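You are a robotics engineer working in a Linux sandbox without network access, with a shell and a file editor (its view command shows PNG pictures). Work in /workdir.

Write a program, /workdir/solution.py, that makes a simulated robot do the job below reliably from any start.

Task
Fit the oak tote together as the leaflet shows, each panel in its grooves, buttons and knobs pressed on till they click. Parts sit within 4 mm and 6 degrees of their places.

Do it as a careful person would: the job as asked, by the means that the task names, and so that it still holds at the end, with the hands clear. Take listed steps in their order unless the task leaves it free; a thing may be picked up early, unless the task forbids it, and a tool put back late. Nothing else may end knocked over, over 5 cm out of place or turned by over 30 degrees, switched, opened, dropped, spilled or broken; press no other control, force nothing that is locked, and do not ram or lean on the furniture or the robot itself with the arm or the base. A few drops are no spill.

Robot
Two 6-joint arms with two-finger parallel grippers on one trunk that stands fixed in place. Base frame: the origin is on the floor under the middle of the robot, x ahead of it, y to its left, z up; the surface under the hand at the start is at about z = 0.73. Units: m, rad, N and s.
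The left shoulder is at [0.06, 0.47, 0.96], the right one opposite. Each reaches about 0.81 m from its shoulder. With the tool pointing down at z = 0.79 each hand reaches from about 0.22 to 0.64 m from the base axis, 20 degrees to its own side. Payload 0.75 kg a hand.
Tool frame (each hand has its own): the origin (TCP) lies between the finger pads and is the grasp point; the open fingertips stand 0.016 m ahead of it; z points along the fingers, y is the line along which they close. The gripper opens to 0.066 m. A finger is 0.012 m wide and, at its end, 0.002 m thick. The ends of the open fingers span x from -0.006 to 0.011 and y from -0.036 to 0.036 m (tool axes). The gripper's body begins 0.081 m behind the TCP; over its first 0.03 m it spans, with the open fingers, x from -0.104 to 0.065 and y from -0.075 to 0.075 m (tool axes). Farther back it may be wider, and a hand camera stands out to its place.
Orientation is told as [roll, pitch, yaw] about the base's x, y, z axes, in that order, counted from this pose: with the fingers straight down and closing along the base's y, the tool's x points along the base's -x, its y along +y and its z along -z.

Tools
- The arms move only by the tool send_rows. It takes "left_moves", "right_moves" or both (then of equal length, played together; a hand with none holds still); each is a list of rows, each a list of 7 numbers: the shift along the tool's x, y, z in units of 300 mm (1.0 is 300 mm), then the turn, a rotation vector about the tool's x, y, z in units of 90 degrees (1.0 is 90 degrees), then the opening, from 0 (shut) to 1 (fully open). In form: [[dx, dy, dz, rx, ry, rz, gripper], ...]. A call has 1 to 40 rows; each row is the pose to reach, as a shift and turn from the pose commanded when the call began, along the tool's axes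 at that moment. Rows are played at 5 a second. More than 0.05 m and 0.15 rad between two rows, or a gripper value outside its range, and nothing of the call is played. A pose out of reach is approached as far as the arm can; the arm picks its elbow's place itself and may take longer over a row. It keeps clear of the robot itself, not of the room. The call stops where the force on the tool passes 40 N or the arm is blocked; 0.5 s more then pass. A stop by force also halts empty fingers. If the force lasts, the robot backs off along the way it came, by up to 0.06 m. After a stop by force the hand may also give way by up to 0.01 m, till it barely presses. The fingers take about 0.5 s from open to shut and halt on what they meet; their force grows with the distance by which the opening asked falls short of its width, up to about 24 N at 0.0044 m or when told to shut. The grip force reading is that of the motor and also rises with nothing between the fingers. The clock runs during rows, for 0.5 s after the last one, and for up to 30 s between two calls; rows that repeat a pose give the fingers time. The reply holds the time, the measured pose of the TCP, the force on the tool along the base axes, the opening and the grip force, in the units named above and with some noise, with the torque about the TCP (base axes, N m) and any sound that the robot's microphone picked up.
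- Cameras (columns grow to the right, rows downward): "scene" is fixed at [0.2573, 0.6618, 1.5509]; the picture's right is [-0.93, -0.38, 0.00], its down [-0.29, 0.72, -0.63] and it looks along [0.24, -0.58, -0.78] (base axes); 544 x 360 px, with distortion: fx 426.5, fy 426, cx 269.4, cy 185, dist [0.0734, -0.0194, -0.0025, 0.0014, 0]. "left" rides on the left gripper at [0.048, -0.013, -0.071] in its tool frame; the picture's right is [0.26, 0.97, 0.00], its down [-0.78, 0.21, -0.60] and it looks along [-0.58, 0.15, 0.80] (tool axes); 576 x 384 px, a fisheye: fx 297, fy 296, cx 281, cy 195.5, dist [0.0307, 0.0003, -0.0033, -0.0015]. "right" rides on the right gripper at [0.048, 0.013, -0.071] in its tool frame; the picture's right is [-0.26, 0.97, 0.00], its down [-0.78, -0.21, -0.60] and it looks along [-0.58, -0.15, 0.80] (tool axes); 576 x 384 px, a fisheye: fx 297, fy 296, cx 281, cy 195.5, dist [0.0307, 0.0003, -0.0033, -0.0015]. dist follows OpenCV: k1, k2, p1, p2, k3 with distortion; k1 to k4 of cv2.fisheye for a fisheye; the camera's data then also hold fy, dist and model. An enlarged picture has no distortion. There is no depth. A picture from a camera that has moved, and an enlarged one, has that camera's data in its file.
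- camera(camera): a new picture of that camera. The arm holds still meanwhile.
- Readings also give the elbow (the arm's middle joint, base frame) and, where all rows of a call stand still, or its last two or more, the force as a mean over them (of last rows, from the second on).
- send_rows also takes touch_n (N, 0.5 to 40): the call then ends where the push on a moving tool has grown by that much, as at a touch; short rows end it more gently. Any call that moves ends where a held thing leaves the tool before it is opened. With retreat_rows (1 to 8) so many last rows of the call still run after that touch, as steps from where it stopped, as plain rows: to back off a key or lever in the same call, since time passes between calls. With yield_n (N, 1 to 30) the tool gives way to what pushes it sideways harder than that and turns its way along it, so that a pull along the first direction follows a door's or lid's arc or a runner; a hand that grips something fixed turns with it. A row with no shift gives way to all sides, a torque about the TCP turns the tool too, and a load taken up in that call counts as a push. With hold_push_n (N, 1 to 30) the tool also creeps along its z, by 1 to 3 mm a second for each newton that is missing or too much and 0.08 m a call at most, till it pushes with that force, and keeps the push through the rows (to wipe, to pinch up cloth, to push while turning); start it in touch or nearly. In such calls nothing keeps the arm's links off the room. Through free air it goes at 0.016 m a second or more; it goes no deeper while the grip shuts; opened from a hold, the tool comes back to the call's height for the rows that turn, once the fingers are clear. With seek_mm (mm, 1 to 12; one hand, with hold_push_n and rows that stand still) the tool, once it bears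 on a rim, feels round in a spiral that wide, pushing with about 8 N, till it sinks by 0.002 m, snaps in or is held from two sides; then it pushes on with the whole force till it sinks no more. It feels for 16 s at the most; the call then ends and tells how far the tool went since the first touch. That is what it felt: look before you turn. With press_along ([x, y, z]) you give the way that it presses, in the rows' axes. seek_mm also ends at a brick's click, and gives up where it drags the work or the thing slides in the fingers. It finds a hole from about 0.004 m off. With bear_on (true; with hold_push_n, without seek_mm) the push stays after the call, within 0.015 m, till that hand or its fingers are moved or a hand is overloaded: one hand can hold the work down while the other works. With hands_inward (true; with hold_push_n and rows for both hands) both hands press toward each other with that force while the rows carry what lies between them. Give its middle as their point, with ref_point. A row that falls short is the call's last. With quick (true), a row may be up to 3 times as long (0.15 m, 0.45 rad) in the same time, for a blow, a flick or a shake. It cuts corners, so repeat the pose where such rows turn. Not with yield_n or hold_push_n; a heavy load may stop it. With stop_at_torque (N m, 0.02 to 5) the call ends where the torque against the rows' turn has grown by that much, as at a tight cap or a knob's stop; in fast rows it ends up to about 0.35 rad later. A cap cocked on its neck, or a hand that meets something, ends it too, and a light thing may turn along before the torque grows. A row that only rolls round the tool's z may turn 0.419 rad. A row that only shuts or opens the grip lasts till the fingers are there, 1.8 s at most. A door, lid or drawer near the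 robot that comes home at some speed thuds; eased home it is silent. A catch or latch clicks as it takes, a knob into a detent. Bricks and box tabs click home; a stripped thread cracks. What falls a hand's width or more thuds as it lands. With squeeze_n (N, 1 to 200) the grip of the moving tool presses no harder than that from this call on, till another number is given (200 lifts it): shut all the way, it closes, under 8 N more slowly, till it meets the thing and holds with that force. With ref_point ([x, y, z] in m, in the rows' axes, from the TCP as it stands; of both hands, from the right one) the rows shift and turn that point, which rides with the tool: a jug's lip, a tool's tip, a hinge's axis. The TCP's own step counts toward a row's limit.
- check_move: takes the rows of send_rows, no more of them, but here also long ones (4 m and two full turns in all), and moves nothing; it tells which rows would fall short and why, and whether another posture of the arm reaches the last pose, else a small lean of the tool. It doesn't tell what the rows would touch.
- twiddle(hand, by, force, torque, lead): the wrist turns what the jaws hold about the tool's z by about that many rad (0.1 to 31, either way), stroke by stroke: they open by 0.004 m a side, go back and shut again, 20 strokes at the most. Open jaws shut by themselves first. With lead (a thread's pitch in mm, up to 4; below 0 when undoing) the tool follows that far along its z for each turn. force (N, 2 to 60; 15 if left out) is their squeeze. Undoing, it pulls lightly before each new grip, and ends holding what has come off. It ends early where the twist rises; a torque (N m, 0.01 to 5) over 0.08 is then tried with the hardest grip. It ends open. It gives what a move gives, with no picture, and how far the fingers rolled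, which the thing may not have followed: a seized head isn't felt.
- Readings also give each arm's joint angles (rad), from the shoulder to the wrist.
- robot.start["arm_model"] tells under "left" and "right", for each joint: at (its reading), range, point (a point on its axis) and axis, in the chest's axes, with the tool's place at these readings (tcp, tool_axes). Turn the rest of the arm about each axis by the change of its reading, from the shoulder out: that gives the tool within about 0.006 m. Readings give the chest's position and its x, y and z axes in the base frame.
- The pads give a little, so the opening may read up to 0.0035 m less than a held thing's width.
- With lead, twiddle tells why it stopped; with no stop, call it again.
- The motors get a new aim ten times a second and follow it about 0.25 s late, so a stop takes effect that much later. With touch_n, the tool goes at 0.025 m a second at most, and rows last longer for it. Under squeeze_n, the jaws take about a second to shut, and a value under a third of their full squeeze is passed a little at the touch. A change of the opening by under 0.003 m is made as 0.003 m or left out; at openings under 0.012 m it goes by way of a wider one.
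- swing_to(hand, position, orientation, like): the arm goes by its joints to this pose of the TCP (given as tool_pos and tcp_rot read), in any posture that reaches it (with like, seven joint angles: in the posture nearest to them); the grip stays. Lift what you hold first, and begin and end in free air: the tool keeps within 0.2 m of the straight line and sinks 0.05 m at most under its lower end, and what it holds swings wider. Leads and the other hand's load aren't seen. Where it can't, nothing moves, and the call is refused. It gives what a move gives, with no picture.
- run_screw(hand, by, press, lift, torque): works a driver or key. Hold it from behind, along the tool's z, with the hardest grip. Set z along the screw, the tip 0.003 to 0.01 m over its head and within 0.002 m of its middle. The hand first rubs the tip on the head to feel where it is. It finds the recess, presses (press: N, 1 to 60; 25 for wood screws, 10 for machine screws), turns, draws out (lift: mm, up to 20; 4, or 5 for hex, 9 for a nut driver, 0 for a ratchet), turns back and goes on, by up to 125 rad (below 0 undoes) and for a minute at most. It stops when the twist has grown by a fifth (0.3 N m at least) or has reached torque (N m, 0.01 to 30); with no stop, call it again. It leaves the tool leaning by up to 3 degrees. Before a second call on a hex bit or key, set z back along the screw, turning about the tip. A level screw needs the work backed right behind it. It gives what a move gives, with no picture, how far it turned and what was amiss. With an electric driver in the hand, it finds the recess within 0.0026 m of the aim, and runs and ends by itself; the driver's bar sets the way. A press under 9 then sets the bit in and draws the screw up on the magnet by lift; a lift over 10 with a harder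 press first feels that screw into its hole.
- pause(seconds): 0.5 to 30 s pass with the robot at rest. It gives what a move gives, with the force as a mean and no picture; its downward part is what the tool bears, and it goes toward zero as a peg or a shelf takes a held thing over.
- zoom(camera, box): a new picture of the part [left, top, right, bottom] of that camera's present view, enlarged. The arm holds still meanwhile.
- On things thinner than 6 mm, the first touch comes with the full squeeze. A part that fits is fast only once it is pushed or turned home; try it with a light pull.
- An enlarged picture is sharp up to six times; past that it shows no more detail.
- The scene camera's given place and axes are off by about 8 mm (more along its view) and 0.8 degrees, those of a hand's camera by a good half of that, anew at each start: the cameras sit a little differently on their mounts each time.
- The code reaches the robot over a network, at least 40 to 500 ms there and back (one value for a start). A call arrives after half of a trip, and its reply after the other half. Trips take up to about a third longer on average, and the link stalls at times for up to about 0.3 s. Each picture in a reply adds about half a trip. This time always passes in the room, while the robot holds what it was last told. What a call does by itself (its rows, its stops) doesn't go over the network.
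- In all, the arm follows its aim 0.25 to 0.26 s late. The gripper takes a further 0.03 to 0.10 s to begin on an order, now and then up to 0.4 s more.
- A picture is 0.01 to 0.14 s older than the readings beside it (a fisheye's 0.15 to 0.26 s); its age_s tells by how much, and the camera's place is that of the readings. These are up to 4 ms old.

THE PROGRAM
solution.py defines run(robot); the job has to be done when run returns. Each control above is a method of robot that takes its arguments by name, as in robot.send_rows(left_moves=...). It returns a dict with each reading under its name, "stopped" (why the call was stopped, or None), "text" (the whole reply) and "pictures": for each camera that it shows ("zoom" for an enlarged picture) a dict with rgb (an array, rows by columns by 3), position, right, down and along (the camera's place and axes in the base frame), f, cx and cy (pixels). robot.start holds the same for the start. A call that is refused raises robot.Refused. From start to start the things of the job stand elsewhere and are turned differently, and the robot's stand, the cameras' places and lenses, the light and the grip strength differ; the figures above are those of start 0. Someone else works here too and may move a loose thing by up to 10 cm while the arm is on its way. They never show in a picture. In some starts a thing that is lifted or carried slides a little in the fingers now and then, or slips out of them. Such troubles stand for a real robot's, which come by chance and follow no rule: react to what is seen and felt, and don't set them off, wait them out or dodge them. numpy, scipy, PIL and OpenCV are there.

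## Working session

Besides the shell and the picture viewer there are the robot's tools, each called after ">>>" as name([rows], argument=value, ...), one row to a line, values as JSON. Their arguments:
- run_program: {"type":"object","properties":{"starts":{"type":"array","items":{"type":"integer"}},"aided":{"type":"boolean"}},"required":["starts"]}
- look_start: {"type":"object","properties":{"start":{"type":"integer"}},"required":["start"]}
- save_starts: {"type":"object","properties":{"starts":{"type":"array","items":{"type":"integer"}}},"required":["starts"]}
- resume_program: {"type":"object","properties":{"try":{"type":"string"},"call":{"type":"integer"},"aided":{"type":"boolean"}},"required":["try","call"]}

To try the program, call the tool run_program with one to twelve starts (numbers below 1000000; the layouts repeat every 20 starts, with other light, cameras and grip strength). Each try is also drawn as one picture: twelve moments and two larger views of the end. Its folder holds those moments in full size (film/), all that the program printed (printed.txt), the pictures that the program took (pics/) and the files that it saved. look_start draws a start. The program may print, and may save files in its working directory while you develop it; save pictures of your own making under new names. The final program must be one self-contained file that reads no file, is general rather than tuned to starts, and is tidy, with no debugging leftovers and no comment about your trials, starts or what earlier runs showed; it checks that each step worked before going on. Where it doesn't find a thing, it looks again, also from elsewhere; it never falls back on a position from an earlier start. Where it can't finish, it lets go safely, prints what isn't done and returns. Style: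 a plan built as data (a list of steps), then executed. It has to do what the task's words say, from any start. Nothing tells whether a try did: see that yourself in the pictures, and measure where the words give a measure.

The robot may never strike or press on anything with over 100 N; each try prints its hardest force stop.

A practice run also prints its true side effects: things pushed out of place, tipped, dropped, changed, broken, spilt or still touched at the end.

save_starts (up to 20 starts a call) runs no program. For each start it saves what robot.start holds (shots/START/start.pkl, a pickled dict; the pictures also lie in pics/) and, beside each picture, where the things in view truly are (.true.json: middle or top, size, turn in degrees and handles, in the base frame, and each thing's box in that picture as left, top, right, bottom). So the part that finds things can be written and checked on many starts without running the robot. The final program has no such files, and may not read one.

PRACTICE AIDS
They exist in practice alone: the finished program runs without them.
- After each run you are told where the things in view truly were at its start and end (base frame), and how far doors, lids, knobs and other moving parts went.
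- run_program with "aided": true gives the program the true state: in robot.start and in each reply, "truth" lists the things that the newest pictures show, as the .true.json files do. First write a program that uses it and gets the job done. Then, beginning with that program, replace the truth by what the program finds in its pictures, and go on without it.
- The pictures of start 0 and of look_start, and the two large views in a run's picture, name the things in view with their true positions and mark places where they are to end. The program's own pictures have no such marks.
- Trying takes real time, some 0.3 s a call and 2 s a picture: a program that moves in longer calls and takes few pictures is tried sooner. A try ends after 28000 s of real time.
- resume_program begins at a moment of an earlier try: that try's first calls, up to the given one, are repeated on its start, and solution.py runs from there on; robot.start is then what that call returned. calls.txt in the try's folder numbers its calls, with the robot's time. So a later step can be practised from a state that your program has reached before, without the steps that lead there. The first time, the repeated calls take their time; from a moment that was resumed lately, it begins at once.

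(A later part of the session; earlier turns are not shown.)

View /workdir/tmp/s0.png

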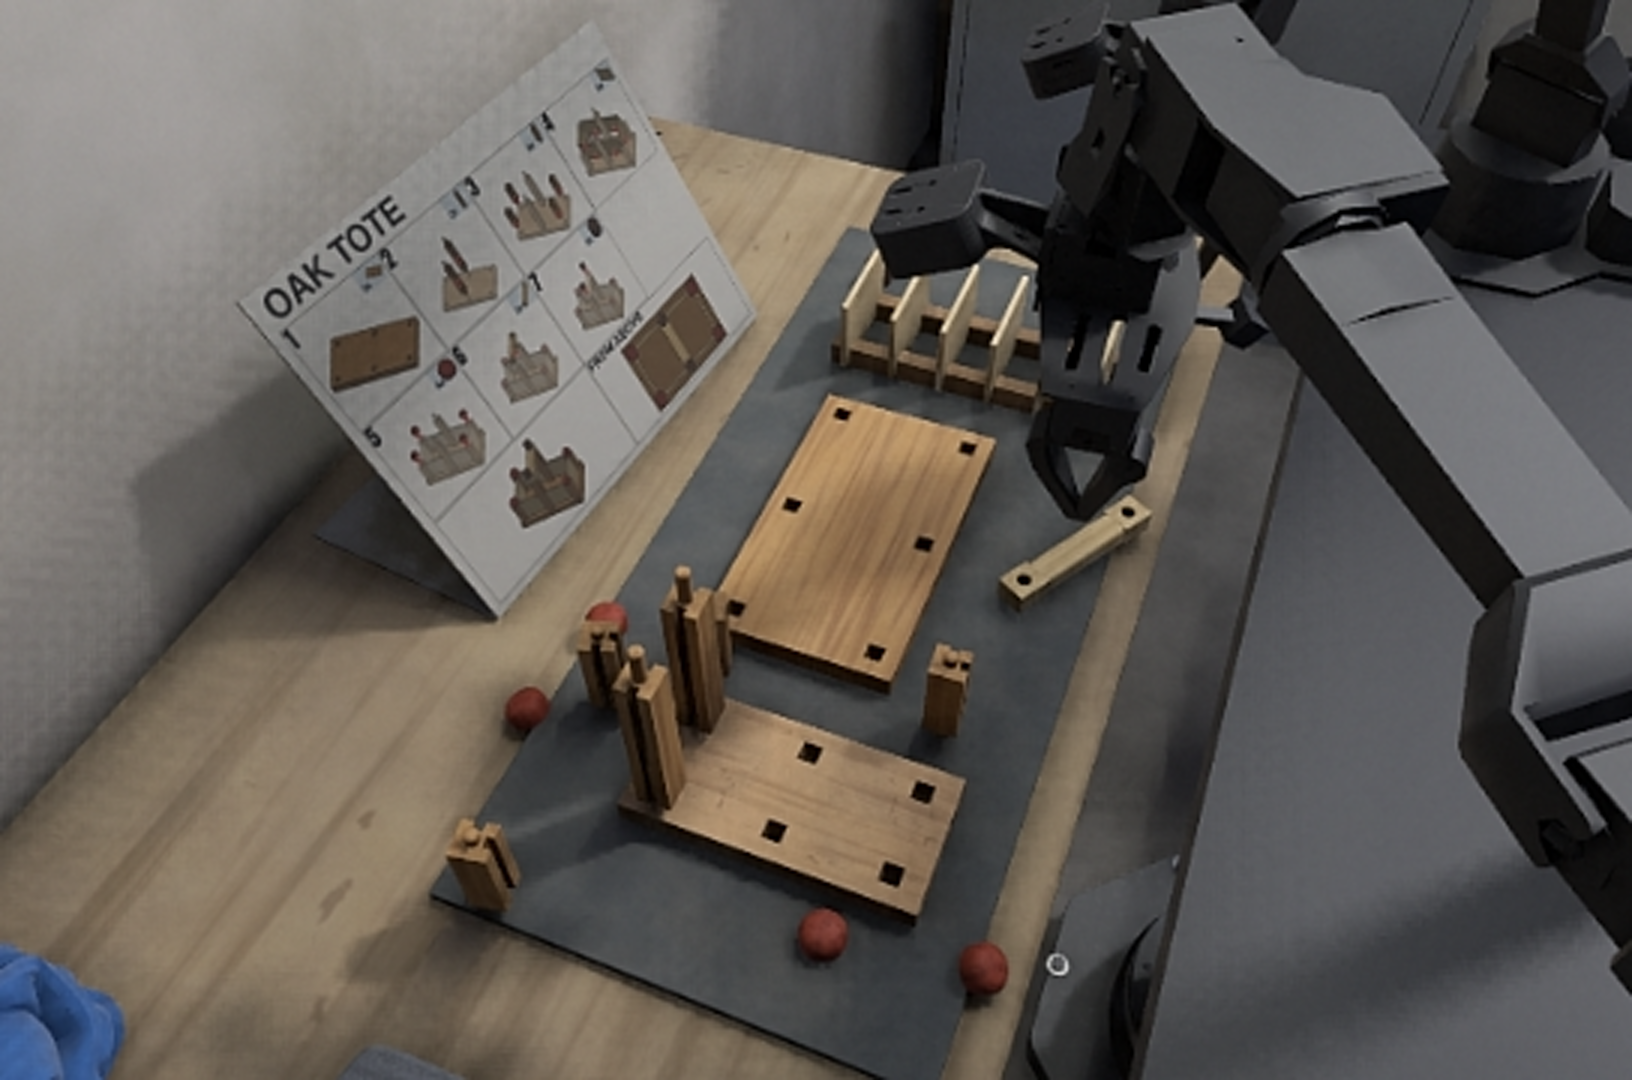

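View /workdir/tmp/sc0.png

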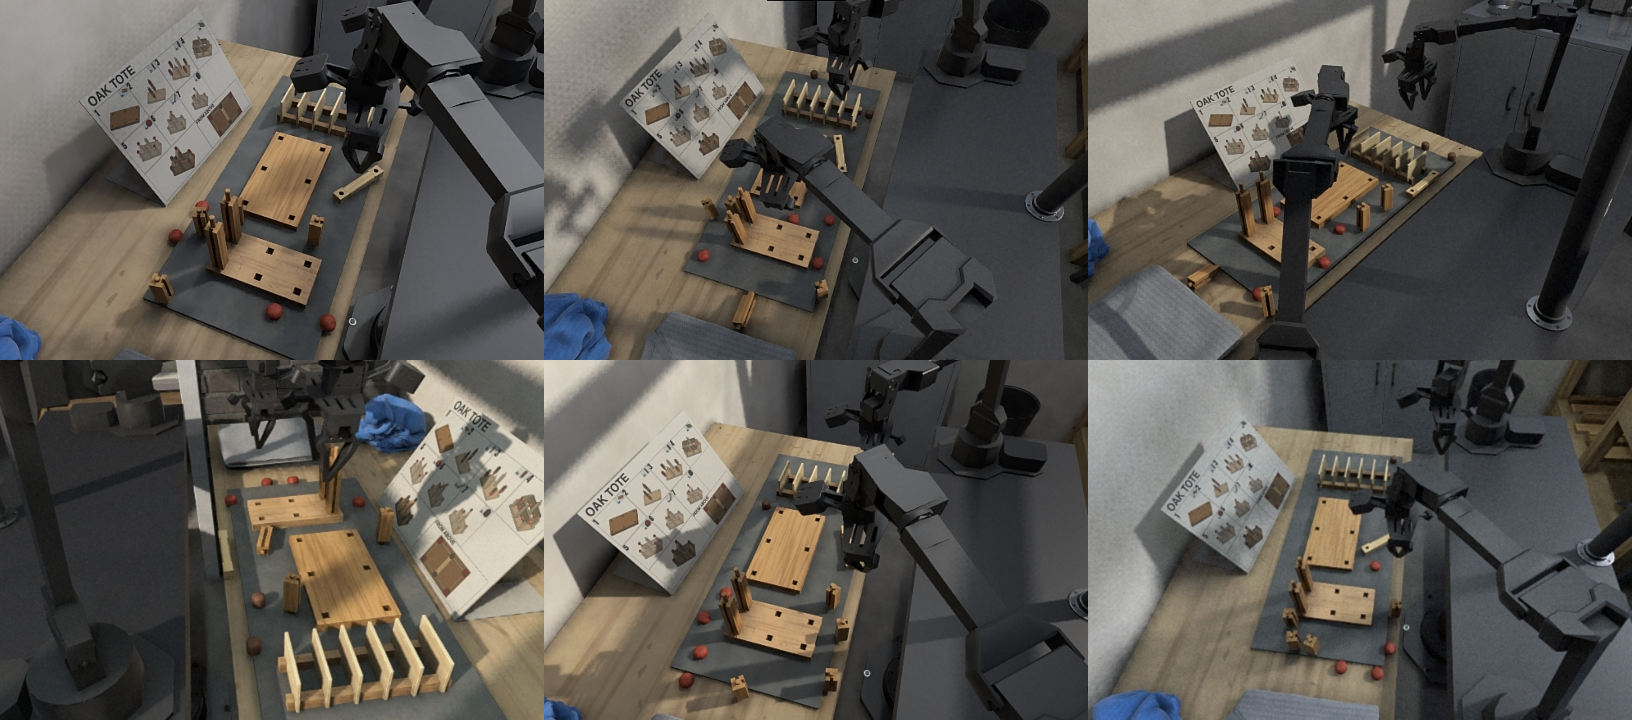

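View /workdir/tmp/sc6.png

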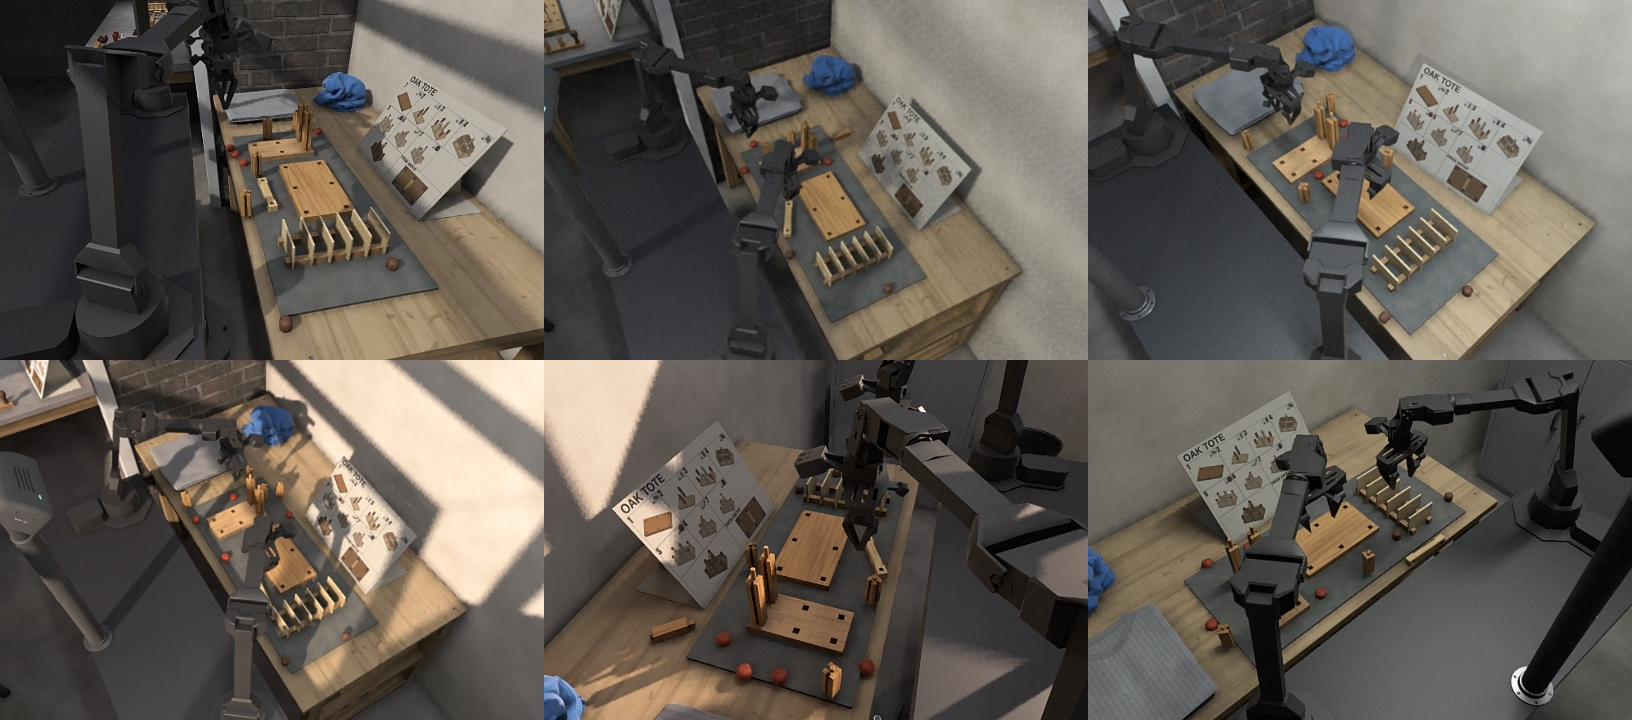

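```bash
cd /workdir; python3 -c "
import json
for s in range(20):
    T={}
    for c in ['scene','left','right']:
        for t in json.load(open(f'shots/{s}/pics/000_{c}.true.json'))['things']:
            T[(t['name'],tuple(t['centre']))]=t
    print('== start',s)
    pan=[]
    for k in sorted(T):
        t=T[k]
        if t['name']=='ply panel': pan.append((t['centre'],t['yaw'],t['size'])); continue
        print('  ',t['name'],t['centre'],t['size'] if s==0 or t['name'] not in ('corner post','red button','tall post') else '',t['yaw'],t['tilt'],t['foot_top_z'],{a:b for a,b in t.items() if a not in('name','centre','size','yaw','tilt','foot_top_z','box')} or '')
    print('   panels',len(pan),pan[0],pan[-1])
"
```

```text
== start 0
   carrying bar [0.307, -0.034, 0.749] [0.146, 0.026, 0.02] 59.0 0 [0.739, 0.759] 
   corner post [0.356, 0.16, 0.787] [0.026, 0.026, 0.097] -177.0 0 [0.739, 0.836] 
   corner post [0.533, 0.177, 0.787] [0.026, 0.026, 0.097] -68.0 0 [0.739, 0.836] 
   corner post [0.591, 0.397, 0.787] [0.026, 0.026, 0.097] -169.0 0 [0.739, 0.836] 
   corner post [0.593, 0.229, 0.787] [0.026, 0.026, 0.097] 108.0 0 [0.739, 0.836] 
   red button [0.274, 0.323, 0.746] [0.032, 0.032, 0.018] -153.0 37 [0.726, 0.765] 
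   red button [0.379, 0.342, 0.748] [0.032, 0.032, 0.018] -111.0 0 [0.739, 0.757] 
   red button [0.631, 0.167, 0.748] [0.032, 0.032, 0.018] -100.0 0 [0.739, 0.757] 
   tall post [0.52, 0.225, 0.835] [0.026, 0.026, 0.185] -90.0 0 [0.743, 0.928] 
   tall post [0.52, 0.291, 0.835] [0.026, 0.026, 0.185] -90.0 0 [0.743, 0.928] 
   panels 6 ([0.335, -0.23, 0.778], -90.0, [0.101, 0.006, 0.071]) ([0.565, -0.23, 0.778], -90.0, [0.101, 0.006, 0.071])
== start 1
   carrying bar [0.342, -0.07, 0.749] [0.146, 0.026, 0.02] 112.0 0 [0.739, 0.759] 
   corner post [0.271, 0.362, 0.778]  -55.0 0 [0.73, 0.827] 
   corner post [0.44, 0.457, 0.754]  147.0 76 [0.726, 0.781] 
   corner post [0.571, 0.217, 0.787]  -99.0 0 [0.739, 0.836] 
   corner post [0.629, 0.241, 0.787]  -39.0 0 [0.739, 0.836] 
   red button [0.303, 0.288, 0.748]  88.0 0 [0.739, 0.757] 
   red button [0.409, 0.186, 0.748]  -28.0 0 [0.739, 0.757] 
   red button [0.605, 0.359, 0.748]  87.0 0 [0.739, 0.757] 
   tall post [0.52, 0.225, 0.835]  -90.0 0 [0.743, 0.928] 
   tall post [0.52, 0.291, 0.835]  -90.0 0 [0.743, 0.928] 
   panels 6 ([0.335, -0.23, 0.778], -90.0, [0.101, 0.006, 0.071]) ([0.565, -0.23, 0.778], -90.0, [0.101, 0.006, 0.071])
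== start 2
   carrying bar [0.289, -0.303, 0.749] [0.146, 0.026, 0.02] -92.0 0 [0.739, 0.759] 
   corner post [0.296, 0.326, 0.778]  145.0 0 [0.73, 0.827] 
   corner post [0.306, -0.029, 0.787]  -6.0 0 [0.739, 0.836] 
   corner post [0.307, -0.138, 0.787]  -28.0 0 [0.739, 0.836] 
   corner post [0.495, 0.357, 0.752]  83.0 78 [0.729, 0.775] 
   red button [0.303, 0.134, 0.748]  31.0 0 [0.739, 0.757] 
   red button [0.353, 0.307, 0.748]  -178.0 0 [0.739, 0.757] 
   red button [0.545, 0.078, 0.748]  -7.0 0 [0.739, 0.757] 
   tall post [0.52, 0.125, 0.835]  -90.0 0 [0.743, 0.928] 
   tall post [0.52, 0.191, 0.835]  -90.0 0 [0.743, 0.928] 
   panels 6 ([0.335, -0.33, 0.778], -90.0, [0.101, 0.006, 0.071]) ([0.565, -0.33, 0.778], -90.0, [0.101, 0.006, 0.071])
== start 3
   carrying bar [0.255, -0.076, 0.743] [0.146, 0.026, 0.02] -89.0 90 [0.73, 0.756] 
   corner post [0.347, -0.05, 0.752]  -16.0 90 [0.739, 0.765] 
   corner post [0.366, -0.27, 0.787]  -29.0 0 [0.739, 0.836] 
   corner post [0.545, 0.186, 0.787]  -72.0 0 [0.739, 0.836] 
   corner post [0.606, -0.094, 0.787]  -8.0 0 [0.739, 0.836] 
   red button [0.285, 0.14, 0.748]  -174.0 0 [0.739, 0.757] 
   red button [0.463, 0.218, 0.745]  152.0 29 [0.726, 0.764] 
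   red button [0.605, 0.072, 0.748]  90.0 0 [0.739, 0.757] 
   tall post [0.52, 0.025, 0.835]  -90.0 0 [0.743, 0.928] 
   tall post [0.52, 0.091, 0.835]  -90.0 0 [0.743, 0.928] 
   panels 6 ([0.335, -0.43, 0.778], -90.0, [0.101, 0.006, 0.071]) ([0.565, -0.43, 0.778], -90.0, [0.101, 0.006, 0.071])
== start 4
   carrying bar [0.363, -0.087, 0.749] [0.146, 0.026, 0.02] -72.0 0 [0.739, 0.759] 
   corner post [0.317, 0.307, 0.778]  13.0 0 [0.73, 0.827] 
   corner post [0.32, 0.185, 0.778]  -156.0 0 [0.73, 0.827] 
   corner post [0.361, 0.107, 0.787]  -21.0 0 [0.739, 0.836] 
   corner post [0.501, 0.375, 0.778]  -146.0 0 [0.73, 0.827] 
   red button [0.638, 0.379, 0.739]  179.0 0 [0.73, 0.748] 
   red button [0.64, 0.148, 0.748]  150.0 0 [0.739, 0.757] 
   red button [0.664, 0.228, 0.748]  -21.0 0 [0.739, 0.757] 
   tall post [0.57, 0.175, 0.835]  -90.0 0 [0.743, 0.928] 
   tall post [0.57, 0.241, 0.835]  -90.0 0 [0.743, 0.928] 
   panels 6 ([0.385, -0.28, 0.778], -90.0, [0.101, 0.006, 0.071]) ([0.615, -0.28, 0.778], -90.0, [0.101, 0.006, 0.071])
== start 5
   carrying bar [0.371, -0.023, 0.749] [0.146, 0.026, 0.02] 39.0 0 [0.739, 0.759] 
   corner post [0.314, 0.216, 0.778]  100.0 0 [0.73, 0.827] 
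   corner post [0.517, 0.345, 0.787]  -104.0 0 [0.739, 0.836] 
   corner post [0.565, 0.34, 0.787]  -167.0 0 [0.739, 0.836] 
   corner post [0.589, 0.283, 0.787]  93.0 0 [0.739, 0.836] 
   red button [0.318, 0.313, 0.744]  -145.0 22 [0.727, 0.76] 
   red button [0.346, 0.379, 0.739]  -165.0 0 [0.73, 0.748] 
   red button [0.44, 0.377, 0.739]  -118.0 0 [0.73, 0.748] 
   tall post [0.57, 0.175, 0.835]  -90.0 0 [0.743, 0.928] 
   tall post [0.57, 0.241, 0.835]  -90.0 0 [0.743, 0.928] 
   panels 6 ([0.385, -0.28, 0.778], -90.0, [0.101, 0.006, 0.071]) ([0.615, -0.28, 0.778], -90.0, [0.101, 0.006, 0.071])
== start 6
   carrying bar [0.385, -0.04, 0.749] [0.146, 0.026, 0.02] -88.0 0 [0.739, 0.759] 
   corner post [0.311, -0.111, 0.778]  -104.0 0 [0.73, 0.827] 
   corner post [0.373, 0.067, 0.787]  -168.0 0 [0.739, 0.836] 
   corner post [0.459, 0.304, 0.787]  41.0 0 [0.739, 0.836] 
   corner post [0.584, 0.341, 0.787]  -34.0 0 [0.739, 0.836] 
   red button [0.322, 0.217, 0.745]  171.0 29 [0.728, 0.762] 
   red button [0.344, 0.152, 0.748]  -141.0 0 [0.739, 0.757] 
   red button [0.664, 0.317, 0.748]  105.0 0 [0.739, 0.757] 
   tall post [0.57, 0.175, 0.835]  -90.0 0 [0.743, 0.928] 
   tall post [0.57, 0.241, 0.835]  -90.0 0 [0.743, 0.928] 
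   panels 6 ([0.385, -0.28, 0.778], -90.0, [0.101, 0.006, 0.071]) ([0.615, -0.28, 0.778], -90.0, [0.101, 0.006, 0.071])
== start 7
   carrying bar [0.37, -0.026, 0.749] [0.146, 0.026, 0.02] 63.0 0 [0.739, 0.759] 
   corner post [0.389, 0.122, 0.787]  -98.0 0 [0.739, 0.836] 
   corner post [0.422, 0.287, 0.787]  95.0 0 [0.739, 0.836] 
   corner post [0.532, 0.294, 0.787]  -128.0 0 [0.739, 0.836] 
   corner post [0.743, 0.262, 0.743]  96.0 90 [0.73, 0.756] 
   red button [0.4, 0.38, 0.739]  64.0 0 [0.73, 0.748] 
   red button [0.441, 0.127, 0.748]  103.0 0 [0.739, 0.757] 
   red button [0.625, 0.153, 0.748]  157.0 0 [0.739, 0.757] 
   tall post [0.57, 0.175, 0.835]  -90.0 0 [0.743, 0.928] 
   tall post [0.57, 0.241, 0.835]  -90.0 0 [0.743, 0.928] 
   panels 6 ([0.385, -0.28, 0.778], -90.0, [0.101, 0.006, 0.071]) ([0.615, -0.28, 0.778], -90.0, [0.101, 0.006, 0.071])
== start 8
   carrying bar [0.344, -0.152, 0.749] [0.146, 0.026, 0.02] 70.0 0 [0.739, 0.759] 
   corner post [0.31, 0.328, 0.778]  -103.0 0 [0.73, 0.827] 
   corner post [0.324, 0.024, 0.787]  -139.0 0 [0.739, 0.836] 
   corner post [0.607, -0.048, 0.787]  32.0 0 [0.739, 0.836] 
   corner post [0.629, 0.278, 0.787]  -23.0 0 [0.739, 0.836] 
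   red button [0.415, 0.077, 0.748]  177.0 0 [0.739, 0.757] 
   red button [0.618, 0.056, 0.748]  -110.0 0 [0.739, 0.757] 
   red button [0.623, 0.202, 0.748]  133.0 0 [0.739, 0.757] 
   tall post [0.52, 0.125, 0.835]  -90.0 0 [0.743, 0.928] 
   tall post [0.52, 0.191, 0.835]  -90.0 0 [0.743, 0.928] 
   panels 6 ([0.335, -0.33, 0.778], -90.0, [0.101, 0.006, 0.071]) ([0.565, -0.33, 0.778], -90.0, [0.101, 0.006, 0.071])
== start 9
   carrying bar [0.349, -0.08, 0.749] [0.146, 0.026, 0.02] 80.0 0 [0.739, 0.759] 
   corner post [0.294, 0.423, 0.778]  -4.0 0 [0.73, 0.827] 
   corner post [0.572, 0.402, 0.787]  -74.0 0 [0.739, 0.836] 
   corner post [0.58, 0.29, 0.787]  -45.0 0 [0.739, 0.836] 
   corner post [0.637, 0.265, 0.787]  155.0 0 [0.739, 0.836] 
   red button [0.288, 0.336, 0.748]  -148.0 0 [0.739, 0.757] 
   red button [0.309, 0.12, 0.748]  169.0 0 [0.739, 0.757] 
   red button [0.476, 0.364, 0.748]  139.0 0 [0.739, 0.757] 
   tall post [0.52, 0.225, 0.835]  -90.0 0 [0.743, 0.928] 
   tall post [0.52, 0.291, 0.835]  -90.0 0 [0.743, 0.928] 
   panels 6 ([0.335, -0.23, 0.778], -90.0, [0.101, 0.006, 0.071]) ([0.565, -0.23, 0.778], -90.0, [0.101, 0.006, 0.071])
== start 10
   carrying bar [0.318, -0.101, 0.749] [0.146, 0.026, 0.02] 118.0 0 [0.739, 0.759] 
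   corner post [0.295, 0.052, 0.787]  51.0 0 [0.739, 0.836] 
   corner post [0.327, 0.296, 0.787]  -22.0 0 [0.739, 0.836] 
   corner post [0.606, 0.035, 0.787]  112.0 0 [0.739, 0.836] 
   corner post [0.702, 0.26, 0.743]  -49.0 90 [0.73, 0.756] 
   red button [0.27, 0.219, 0.744]  134.0 24 [0.727, 0.762] 
   red button [0.434, 0.296, 0.748]  -132.0 0 [0.739, 0.757] 
   red button [0.581, 0.251, 0.748]  -165.0 0 [0.739, 0.757] 
   tall post [0.52, 0.125, 0.835]  -90.0 0 [0.743, 0.928] 
   tall post [0.52, 0.191, 0.835]  -90.0 0 [0.743, 0.928] 
   panels 6 ([0.335, -0.33, 0.778], -90.0, [0.101, 0.006, 0.071]) ([0.565, -0.33, 0.778], -90.0, [0.101, 0.006, 0.071])
== start 11
   carrying bar [0.254, -0.174, 0.743] [0.146, 0.026, 0.02] 87.0 90 [0.73, 0.756] 
   corner post [0.308, 0.007, 0.787]  -101.0 0 [0.739, 0.836] 
   corner post [0.38, 0.423, 0.778]  -122.0 0 [0.73, 0.827] 
   corner post [0.431, 0.19, 0.787]  -3.0 0 [0.739, 0.836] 
   corner post [0.595, 0.07, 0.787]  -124.0 0 [0.739, 0.836] 
   red button [0.341, 0.155, 0.748]  84.0 0 [0.739, 0.757] 
   red button [0.462, 0.427, 0.739]  -177.0 0 [0.73, 0.748] 
   red button [0.646, 0.33, 0.746]  -142.0 35 [0.726, 0.766] 
   tall post [0.52, 0.225, 0.835]  -90.0 0 [0.743, 0.928] 
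   tall post [0.52, 0.291, 0.835]  -90.0 0 [0.743, 0.928] 
   panels 6 ([0.335, -0.23, 0.778], -90.0, [0.101, 0.006, 0.071]) ([0.565, -0.23, 0.778], -90.0, [0.101, 0.006, 0.071])
== start 12
   carrying bar [0.415, 0.066, 0.749] [0.146, 0.026, 0.02] -82.0 0 [0.739, 0.759] 
   corner post [0.415, 0.393, 0.748]  11.0 97 [0.729, 0.767] 
   corner post [0.452, 0.329, 0.752]  142.0 90 [0.739, 0.765] 
   corner post [0.636, -0.028, 0.787]  1.0 0 [0.739, 0.836] 
   corner post [0.638, 0.178, 0.787]  128.0 0 [0.739, 0.836] 
   red button [0.317, 0.063, 0.744]  27.0 22 [0.727, 0.76] 
   red button [0.484, 0.28, 0.748]  -4.0 0 [0.739, 0.757] 
   red button [0.677, 0.238, 0.748]  -3.0 0 [0.739, 0.757] 
   tall post [0.57, 0.175, 0.835]  -90.0 0 [0.743, 0.928] 
   tall post [0.57, 0.241, 0.835]  -90.0 0 [0.743, 0.928] 
   panels 6 ([0.385, -0.28, 0.778], -90.0, [0.101, 0.006, 0.071]) ([0.615, -0.28, 0.778], -90.0, [0.101, 0.006, 0.071])
== start 13
   carrying bar [0.325, 0.117, 0.749] [0.146, 0.026, 0.02] -121.0 0 [0.739, 0.759] 
   corner post [0.436, 0.357, 0.787]  163.0 0 [0.739, 0.836] 
   corner post [0.567, 0.304, 0.787]  62.0 0 [0.739, 0.836] 
   corner post [0.619, 0.334, 0.787]  -8.0 0 [0.739, 0.836] 
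   corner post [0.62, 0.015, 0.787]  -62.0 0 [0.739, 0.836] 
   red button [0.258, 0.237, 0.739]  1.0 0 [0.73, 0.748] 
   red button [0.289, 0.339, 0.748]  -121.0 0 [0.739, 0.757] 
   red button [0.37, 0.426, 0.739]  -22.0 0 [0.73, 0.748] 
   tall post [0.52, 0.225, 0.835]  -90.0 0 [0.743, 0.928] 
   tall post [0.52, 0.291, 0.835]  -90.0 0 [0.743, 0.928] 
   panels 6 ([0.335, -0.23, 0.778], -90.0, [0.101, 0.006, 0.071]) ([0.565, -0.23, 0.778], -90.0, [0.101, 0.006, 0.071])
== start 14
   carrying bar [0.297, -0.028, 0.749] [0.146, 0.026, 0.02] -79.0 0 [0.739, 0.759] 
   corner post [0.306, 0.312, 0.787]  78.0 0 [0.739, 0.836] 
   corner post [0.349, 0.082, 0.787]  -26.0 0 [0.739, 0.836] 
   corner post [0.485, 0.332, 0.787]  103.0 0 [0.739, 0.836] 
   corner post [0.683, 0.207, 0.747]  -73.0 90 [0.73, 0.763] 
   red button [0.592, 0.089, 0.748]  173.0 0 [0.739, 0.757] 
   red button [0.602, 0.293, 0.748]  9.0 0 [0.739, 0.757] 
   red button [0.606, 0.386, 0.748]  -141.0 0 [0.739, 0.757] 
   tall post [0.52, 0.225, 0.835]  -90.0 0 [0.743, 0.928] 
   tall post [0.52, 0.291, 0.835]  -90.0 0 [0.743, 0.928] 
   panels 6 ([0.335, -0.23, 0.778], -90.0, [0.101, 0.006, 0.071]) ([0.565, -0.23, 0.778], -90.0, [0.101, 0.006, 0.071])
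== start 15
   carrying bar [0.32, 0.03, 0.749] [0.146, 0.026, 0.02] -82.0 0 [0.739, 0.759] 
   corner post [0.326, 0.166, 0.787]  76.0 0 [0.739, 0.836] 
   corner post [0.34, -0.071, 0.787]  -82.0 0 [0.739, 0.836] 
   corner post [0.346, 0.378, 0.787]  -74.0 0 [0.739, 0.836] 
   corner post [0.405, 0.376, 0.787]  133.0 0 [0.739, 0.836] 
   red button [0.273, 0.274, 0.745]  -76.0 32 [0.727, 0.763] 
   red button [0.514, 0.417, 0.745]  111.0 34 [0.727, 0.764] 
   red button [0.577, 0.416, 0.746]  -24.0 35 [0.726, 0.765] 
   tall post [0.52, 0.225, 0.835]  -90.0 0 [0.743, 0.928] 
   tall post [0.52, 0.291, 0.835]  -90.0 0 [0.743, 0.928] 
   panels 6 ([0.335, -0.23, 0.778], -90.0, [0.101, 0.006, 0.071]) ([0.565, -0.23, 0.778], -90.0, [0.101, 0.006, 0.071])
== start 16
   carrying bar [0.358, -0.14, 0.749] [0.146, 0.026, 0.02] -92.0 0 [0.739, 0.759] 
   corner post [0.288, 0.181, 0.787]  74.0 0 [0.739, 0.836] 
   corner post [0.446, 0.009, 0.767]  90.0 63 [0.732, 0.802] 
   corner post [0.453, 0.234, 0.752]  -179.0 90 [0.739, 0.765] 
   corner post [0.551, 0.249, 0.787]  60.0 0 [0.739, 0.836] 
   red button [0.593, 0.138, 0.748]  -150.0 0 [0.739, 0.757] 
   red button [0.615, 0.23, 0.748]  -10.0 0 [0.739, 0.757] 
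   red button [0.649, 0.082, 0.745]  75.0 28 [0.727, 0.762] 
   tall post [0.52, 0.075, 0.835]  -90.0 0 [0.743, 0.928] 
   tall post [0.52, 0.141, 0.835]  -90.0 0 [0.743, 0.928] 
   panels 6 ([0.335, -0.38, 0.778], -90.0, [0.101, 0.006, 0.071]) ([0.565, -0.38, 0.778], -90.0, [0.101, 0.006, 0.071])
== start 17
   carrying bar [0.39, -0.022, 0.749] [0.146, 0.026, 0.02] 65.0 0 [0.739, 0.759] 
   corner post [0.319, 0.345, 0.778]  113.0 0 [0.73, 0.827] 
   corner post [0.638, 0.24, 0.787]  94.0 0 [0.739, 0.836] 
   corner post [0.663, 0.043, 0.787]  -29.0 0 [0.739, 0.836] 
   corner post [0.704, 0.304, 0.778]  30.0 0 [0.73, 0.827] 
   red button [0.321, 0.461, 0.744]  157.0 25 [0.728, 0.761] 
   red button [0.402, 0.193, 0.748]  -116.0 0 [0.739, 0.757] 
   red button [0.531, 0.427, 0.748]  -36.0 0 [0.739, 0.757] 
   tall post [0.57, 0.275, 0.835]  -90.0 0 [0.743, 0.928] 
   tall post [0.57, 0.341, 0.835]  -90.0 0 [0.743, 0.928] 
   panels 6 ([0.385, -0.18, 0.778], -90.0, [0.101, 0.006, 0.071]) ([0.615, -0.18, 0.778], -90.0, [0.101, 0.006, 0.071])
== start 18
   carrying bar [0.304, -0.106, 0.749] [0.146, 0.026, 0.02] 118.0 0 [0.739, 0.759] 
   corner post [0.309, -0.248, 0.787]  -39.0 0 [0.739, 0.836] 
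   corner post [0.467, 0.228, 0.778]  99.0 0 [0.73, 0.827] 
   corner post [0.47, 0.156, 0.787]  103.0 0 [0.739, 0.836] 
   corner post [0.542, -0.021, 0.787]  13.0 0 [0.739, 0.836] 
   red button [0.273, 0.187, 0.745]  -164.0 31 [0.728, 0.763] 
   red button [0.573, 0.061, 0.748]  -148.0 0 [0.739, 0.757] 
   red button [0.623, 0.138, 0.748]  -71.0 0 [0.739, 0.757] 
   tall post [0.52, 0.025, 0.835]  -90.0 0 [0.743, 0.928] 
   tall post [0.52, 0.091, 0.835]  -90.0 0 [0.743, 0.928] 
   panels 6 ([0.335, -0.43, 0.778], -90.0, [0.101, 0.006, 0.071]) ([0.565, -0.43, 0.778], -90.0, [0.101, 0.006, 0.071])
== start 19
   carrying bar [0.321, 0.132, 0.747] [0.146, 0.026, 0.02] 100.0 15 [0.73, 0.763] 
   corner post [0.331, -0.032, 0.787]  -175.0 0 [0.739, 0.836] 
   corner post [0.618, 0.084, 0.787]  -143.0 0 [0.739, 0.836] 
   corner post [0.633, 0.285, 0.787]  -86.0 0 [0.739, 0.836] 
   corner post [0.657, 0.138, 0.787]  110.0 0 [0.739, 0.836] 
   red button [0.416, 0.269, 0.748]  97.0 0 [0.739, 0.757] 
   red button [0.481, 0.321, 0.744]  108.0 24 [0.728, 0.76] 
   red button [0.663, 0.209, 0.748]  14.0 0 [0.739, 0.757] 
   tall post [0.57, 0.125, 0.835]  -90.0 0 [0.743, 0.928] 
   tall post [0.57, 0.191, 0.835]  -90.0 0 [0.743, 0.928] 
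   panels 6 ([0.385, -0.33, 0.778], -90.0, [0.101, 0.006, 0.071]) ([0.615, -0.33, 0.778], -90.0, [0.101, 0.006, 0.071])
```

>>> look_start(start=1)

```text
t: 0.0
left_tool_pos: [0.3718, 0.2558, 1.0376]
left_tcp_rot: [0.007, 0.012, -0.001]
left_contact_force: [0.3, -0.1, -0.7]
left_wrist_torque: [0.03, 0.0, 0.01]
left_finger_gap: 0.066
left_grip_force: 0.0
left_joint angles: [0.6, 0.075, 0.0, 1.555, 0.002, 1.527, 0.597]
left_elbow: [0.1268, 0.424, 1.255]
right_tool_pos: [0.3451, -0.073, 1.0304]
right_tcp_rot: [-0.014, 0.011, 0.007]
right_contact_force: [0.2, -0.3, -0.1]
right_wrist_torque: [0.0, 0.01, -0.02]
right_finger_gap: 0.066
right_grip_force: 0.0
right_joint angles: [0.948, 0.492, 0.0, 0.967, 0.0, 1.7, 0.941]
right_elbow: [0.1731, -0.312, 1.1961]
chest position: [-0.0, -0.0, 0.9601]
chest axes: [[1.0, 0.0004, 0.0], [-0.0004, 1.0, 0.0], [0.0, 0.0, 1.0]]
pictures: runs/002_start1/pics/000_scene.png, runs/002_start1/pics/000_right.png, runs/002_start1/pics/000_left.png
```

View /workdir/runs/002_start1/pics/000_scene.png

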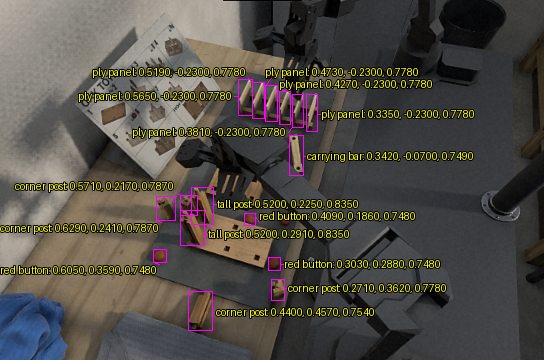

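```bash
cd /workdir; cat > solution.py <<'EOF'
import numpy as np, pickle
from PIL import Image
def run(robot):
    print(robot.start.keys())
    print([m for m in dir(robot) if not m.startswith('_')])
    print(robot.start.get('truth'))
    boxes=[(70,0,260,210),(80,40,170,130),(130,10,220,100),(110,100,210,190),(170,60,260,150),(130,180,260,310),(260,70,380,150),(320,150,400,210)]
    for i,b in enumerate(boxes):
        r=robot.zoom(camera='scene',box=list(b))
        p=r['pictures']['zoom']
        print(i,{k:(v if k!='rgb' else v.shape) for k,v in p.items()}, r.get('t'))
    print(r['text'])
EOF
```

```text
(no output)
```

>>> run_program(starts=[0], aided=true)

```text
start 0: the program ran to its end; ended at 5 s after 8 calls; force stops 0; side effects: none; picture: runs/003_start0/film.png
truly, at the start (base frame, m): corner post middle [0.591, 0.397, 0.787], turned -169.0 degrees; corner post middle [0.593, 0.229, 0.787], turned 108.0 degrees; corner post middle [0.356, 0.16, 0.787], turned -177.0 degrees; corner post middle [0.533, 0.177, 0.787], turned -68.0 degrees; tall post middle [0.52, 0.225, 0.835], turned -90.0 degrees; tall post middle [0.52, 0.291, 0.835], turned -90.0 degrees; ply panel middle [0.335, -0.23, 0.778], turned -90.0 degrees; ply panel middle [0.381, -0.23, 0.778], turned -90.0 degrees; ply panel middle [0.427, -0.23, 0.778], turned -90.0 degrees; ply panel middle [0.473, -0.23, 0.778], turned -90.0 degrees; ply panel middle [0.519, -0.23, 0.778], turned -90.0 degrees; ply panel middle [0.565, -0.23, 0.778], turned -90.0 degrees; carrying bar middle [0.307, -0.034, 0.749], turned 59.0 degrees; red button middle [0.274, 0.323, 0.746], turned -153.0 degrees; red button middle [0.631, 0.167, 0.748], turned -100.0 degrees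; red button middle [0.379, 0.342, 0.748], turned -111.0 degrees
truly, at the end (base frame, m): corner post middle [0.591, 0.397, 0.787], turned -169.0 degrees; corner post middle [0.593, 0.229, 0.787], turned 108.0 degrees; corner post middle [0.356, 0.16, 0.787], turned -177.0 degrees; corner post middle [0.533, 0.177, 0.787], turned -68.0 degrees; tall post middle [0.52, 0.225, 0.835], turned -90.0 degrees; tall post middle [0.52, 0.291, 0.835], turned -90.0 degrees; ply panel middle [0.335, -0.23, 0.778], turned -90.0 degrees; ply panel middle [0.381, -0.23, 0.778], turned -90.0 degrees; ply panel middle [0.427, -0.23, 0.778], turned -90.0 degrees; ply panel middle [0.473, -0.23, 0.778], turned -90.0 degrees; ply panel middle [0.519, -0.23, 0.778], turned -90.0 degrees; ply panel middle [0.565, -0.23, 0.778], turned -90.0 degrees; carrying bar middle [0.307, -0.034, 0.749], turned 59.0 degrees; red button middle [0.274, 0.323, 0.746], turned -153.0 degrees; red button middle [0.631, 0.167, 0.748], turned -100.0 degrees; red button middle [0.379, 0.342, 0.748], turned -111.0 degrees
 'yaw': -153.0, 'tilt': 37, 'foot_top_z': [0.726, 0.765]}, {'name': 'red button', 'centre': [0.631, 0.167, 0.748], 'size': [0.032, 0.032, 0.018], 'yaw': -100.0, 'tilt': 0, 'foot_top_z': [0.739, 0.757]}, {'name': 'red button', 'centre': [0.379, 0.342, 0.748], 'size': [0.032, 0.032, 0.018], 'yaw': -111.0, 'tilt': 0, 'foot_top_z': [0.739, 0.757]}]
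0 {'position': array([0.2573, 0.6618, 1.5509]), 'right': array([-0.9256, -0.3785,  0.    ]), 'down': array([-0.2946,  0.7205, -0.6277]), 'along': array([ 0.2376, -0.581 , -0.7785]), 'f': 737.4, 'cx': 450.2, 'cy': 315.0, 'age_s': 0.043, 'rgb': (358, 544, 3)} None
1 {'position': array([0.2573, 0.6618, 1.5509]), 'right': array([-0.9256, -0.3785,  0.    ]), 'down': array([-0.2946,  0.7205, -0.6277]), 'along': array([ 0.2376, -0.581 , -0.7785]), 'f': 1715.7, 'cx': 845.5, 'cy': 576.0, 'age_s': 0.08, 'rgb': (358, 544, 3)} None
2 {'position': array([0.2573, 0.6618, 1.5509]), 'right': array([-0.9256, -0.3785,  0.    ]), 'down': array([-0.2946,  0.7205, -0.6277]), 'along': array([ 0.2376, -0.581 , -0.7785]), 'f': 1726.8, 'cx': 650.1, 'cy': 698.9, 'age_s': 0.1, 'rgb': (358, 544, 3)} None
3 {'position': array([0.2573, 0.6618, 1.5509]), 'right': array([-0.9256, -0.3785,  0.    ]), 'down': array([-0.2946,  0.7205, -0.6277]), 'along': array([ 0.2376, -0.581 , -0.7785]), 'f': 1704.7, 'cx': 706.1, 'cy': 338.1, 'age_s': 0.091, 'rgb': (358, 544, 3)} None
4 {'position': array([0.2573, 0.6618, 1.5509]), 'right': array([-0.9256, -0.3785,  0.    ]), 'down': array([-0.2946,  0.7205, -0.6277]), 'along': array([ 0.2376, -0.581 , -0.7785]), 'f': 1711.0, 'cx': 489.5, 'cy': 498.0, 'age_s': 0.081, 'rgb': (358, 544, 3)} None
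5 {'position': array([0.2573, 0.6618, 1.5509]), 'right': array([-0.9256, -0.3785,  0.    ]), 'down': array([-0.2946,  0.7205, -0.6277]), 'along': array([ 0.2376, -0.581 , -0.7785]), 'f': 1179.1, 'cx': 476.4, 'cy': 13.7, 'age_s': 0.061, 'rgb': (358, 544, 3)} None
6 {'position': array([0.2573, 0.6618, 1.5509]), 'right': array([-0.9256, -0.3785,  0.    ]), 'down': array([-0.2946,  0.7205, -0.6277]), 'along': array([ 0.2376, -0.581 , -0.7785]), 'f': 1920.0, 'cx': 45.8, 'cy': 514.7, 'age_s': 0.081, 'rgb': (358, 544, 3)} None
7 {'position': array([0.2573, 0.6618, 1.5509]), 'right': array([-0.9256, -0.3785,  0.    ]), 'down': array([-0.2946,  0.7205, -0.6277]), 'along': array([ 0.2376, -0.581 , -0.7785]), 'f': 2551.3, 'cx': -266.7, 'cy': 208.7, 'age_s': 0.062, 'rgb': (358, 544, 3)} None
5.98 times; it has an f, cx and cy of its own
```

```bash
cd /workdir; ls -R runs/003_start0; cat runs/003_start0/calls.txt; head -c 1500 runs/003_start0/printed.txt; python3 -c "
import cv2,glob,numpy as np
f=sorted(glob.glob('runs/003_start0/pics/*zoom*.png')); print(f)
ims=[cv2.imread(x) for x in f]
ims=[cv2.resize(i,None,fx=1.5,fy=1.5,interpolation=cv2.INTER_CUBIC) for i in ims]
cv2.imwrite('tmp/a.png',np.vstack([np.hstack(ims[1:3]),np.hstack(ims[3:5])]))
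cv2.imwrite('tmp/b.png',np.vstack([np.hstack([ims[0],ims[5]]),np.hstack(ims[6:8])]))
"
```

```text
runs/003_start0:
calls.txt
film
film.png
pics
printed.txt
solution.py

runs/003_start0/film:
00_0s.png
01_0s.png
02_0s.png
03_0s.png
04_0s.png
05_0s.png
06_5s.png
07_5s.png
08_5s.png
09_5s.png
10_5s.png
11_5s.png

runs/003_start0/pics:
000_left.json
000_left.png
000_right.json
000_right.png
000_scene.json
000_scene.png
001_zoom.json
001_zoom.png
002_zoom.json
002_zoom.png
003_zoom.json
003_zoom.png
004_zoom.json
004_zoom.png
005_zoom.json
005_zoom.png
006_zoom.json
006_zoom.png
007_zoom.json
007_zoom.png
008_zoom.json
008_zoom.png
1 0.2 s zoom
2 0.8 s zoom
3 1.4 s zoom
4 2.0 s zoom
5 2.6 s zoom
6 3.2 s zoom
7 3.8 s zoom
8 4.4 s zoom
dict_keys(['stopped', 'text', 't', 'left_tool_pos', 'left_tcp_rot', 'left_contact_force', 'left_wrist_torque', 'left_finger_gap', 'left_grip_force', 'left_joint angles', 'left_elbow', 'right_tool_pos', 'right_tcp_rot', 'right_contact_force', 'right_wrist_torque', 'right_finger_gap', 'right_grip_force', 'right_joint angles', 'right_elbow', 'chest position', 'chest axes', 'truth', 'pictures', 'arm_model'])
['Refused', 'start']
[{'name': 'corner post', 'centre': [0.591, 0.397, 0.787], 'size': [0.026, 0.026, 0.097], 'yaw': -169.0, 'tilt': 0, 'foot_top_z': [0.739, 0.836]}, {'name': 'corner post', 'centre': [0.593, 0.229, 0.787], 'size': [0.026, 0.026, 0.097], 'yaw': 108.0, 'tilt': 0, 'foot_top_z': [0.739, 0.836]}, {'name': 'corner post', 'centre': [0.356, 0.16, 0.787], 'size': [0.026, 0.026, 0.097], 'yaw': -177.0, 'tilt': 0, 'foot_top_z': [0.739, 0.836]}, {'name': 'corner post', 'centre': [0.533, 0.177, 0.787], 'size': [0.026, 0.026, 0.097], 'yaw': -68.0, 'tilt': 0, 'foot_top_z': [0.739, 0.836]}, {'name': 'tall post', 'centre': [0.52, 0.225, 0.835],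 'size': [0.026, 0.026, 0.185], 'yaw': -90.0, 'tilt': 0, 'foot_top_z': [0.743, 0.928]}, {'name': 'tall post', 'centre': [0.52, 0.291, 0.835], 'size': [0.026, 0.026, 0.185], 'yaw': -90.0, 'tilt': 0, 'foot_top_z': [0.743, 0.928]}, {'name': 'ply panel', 'centre': [0.335, -0.23, 0.778], 'size': [0.101, 0.006, 0.071], 'yaw': -90.0, 'tilt': 0, 'foot_top_z': [0.743, 0.814]}, {'name': 'ply panel', 'centre': [0.381, -0.23, 0.778], 'size': [0.101['runs/003_start0/pics/001_zoom.png', 'runs/003_start0/pics/002_zoom.png', 'runs/003_start0/pics/003_zoom.png', 'runs/003_start0/pics/004_zoom.png', 'runs/003_start0/pics/005_zoom.png', 'runs/003_start0/pics/006_zoom.png', 'runs/003_start0/pics/007_zoom.png', 'runs/003_start0/pics/008_zoom.png']
```

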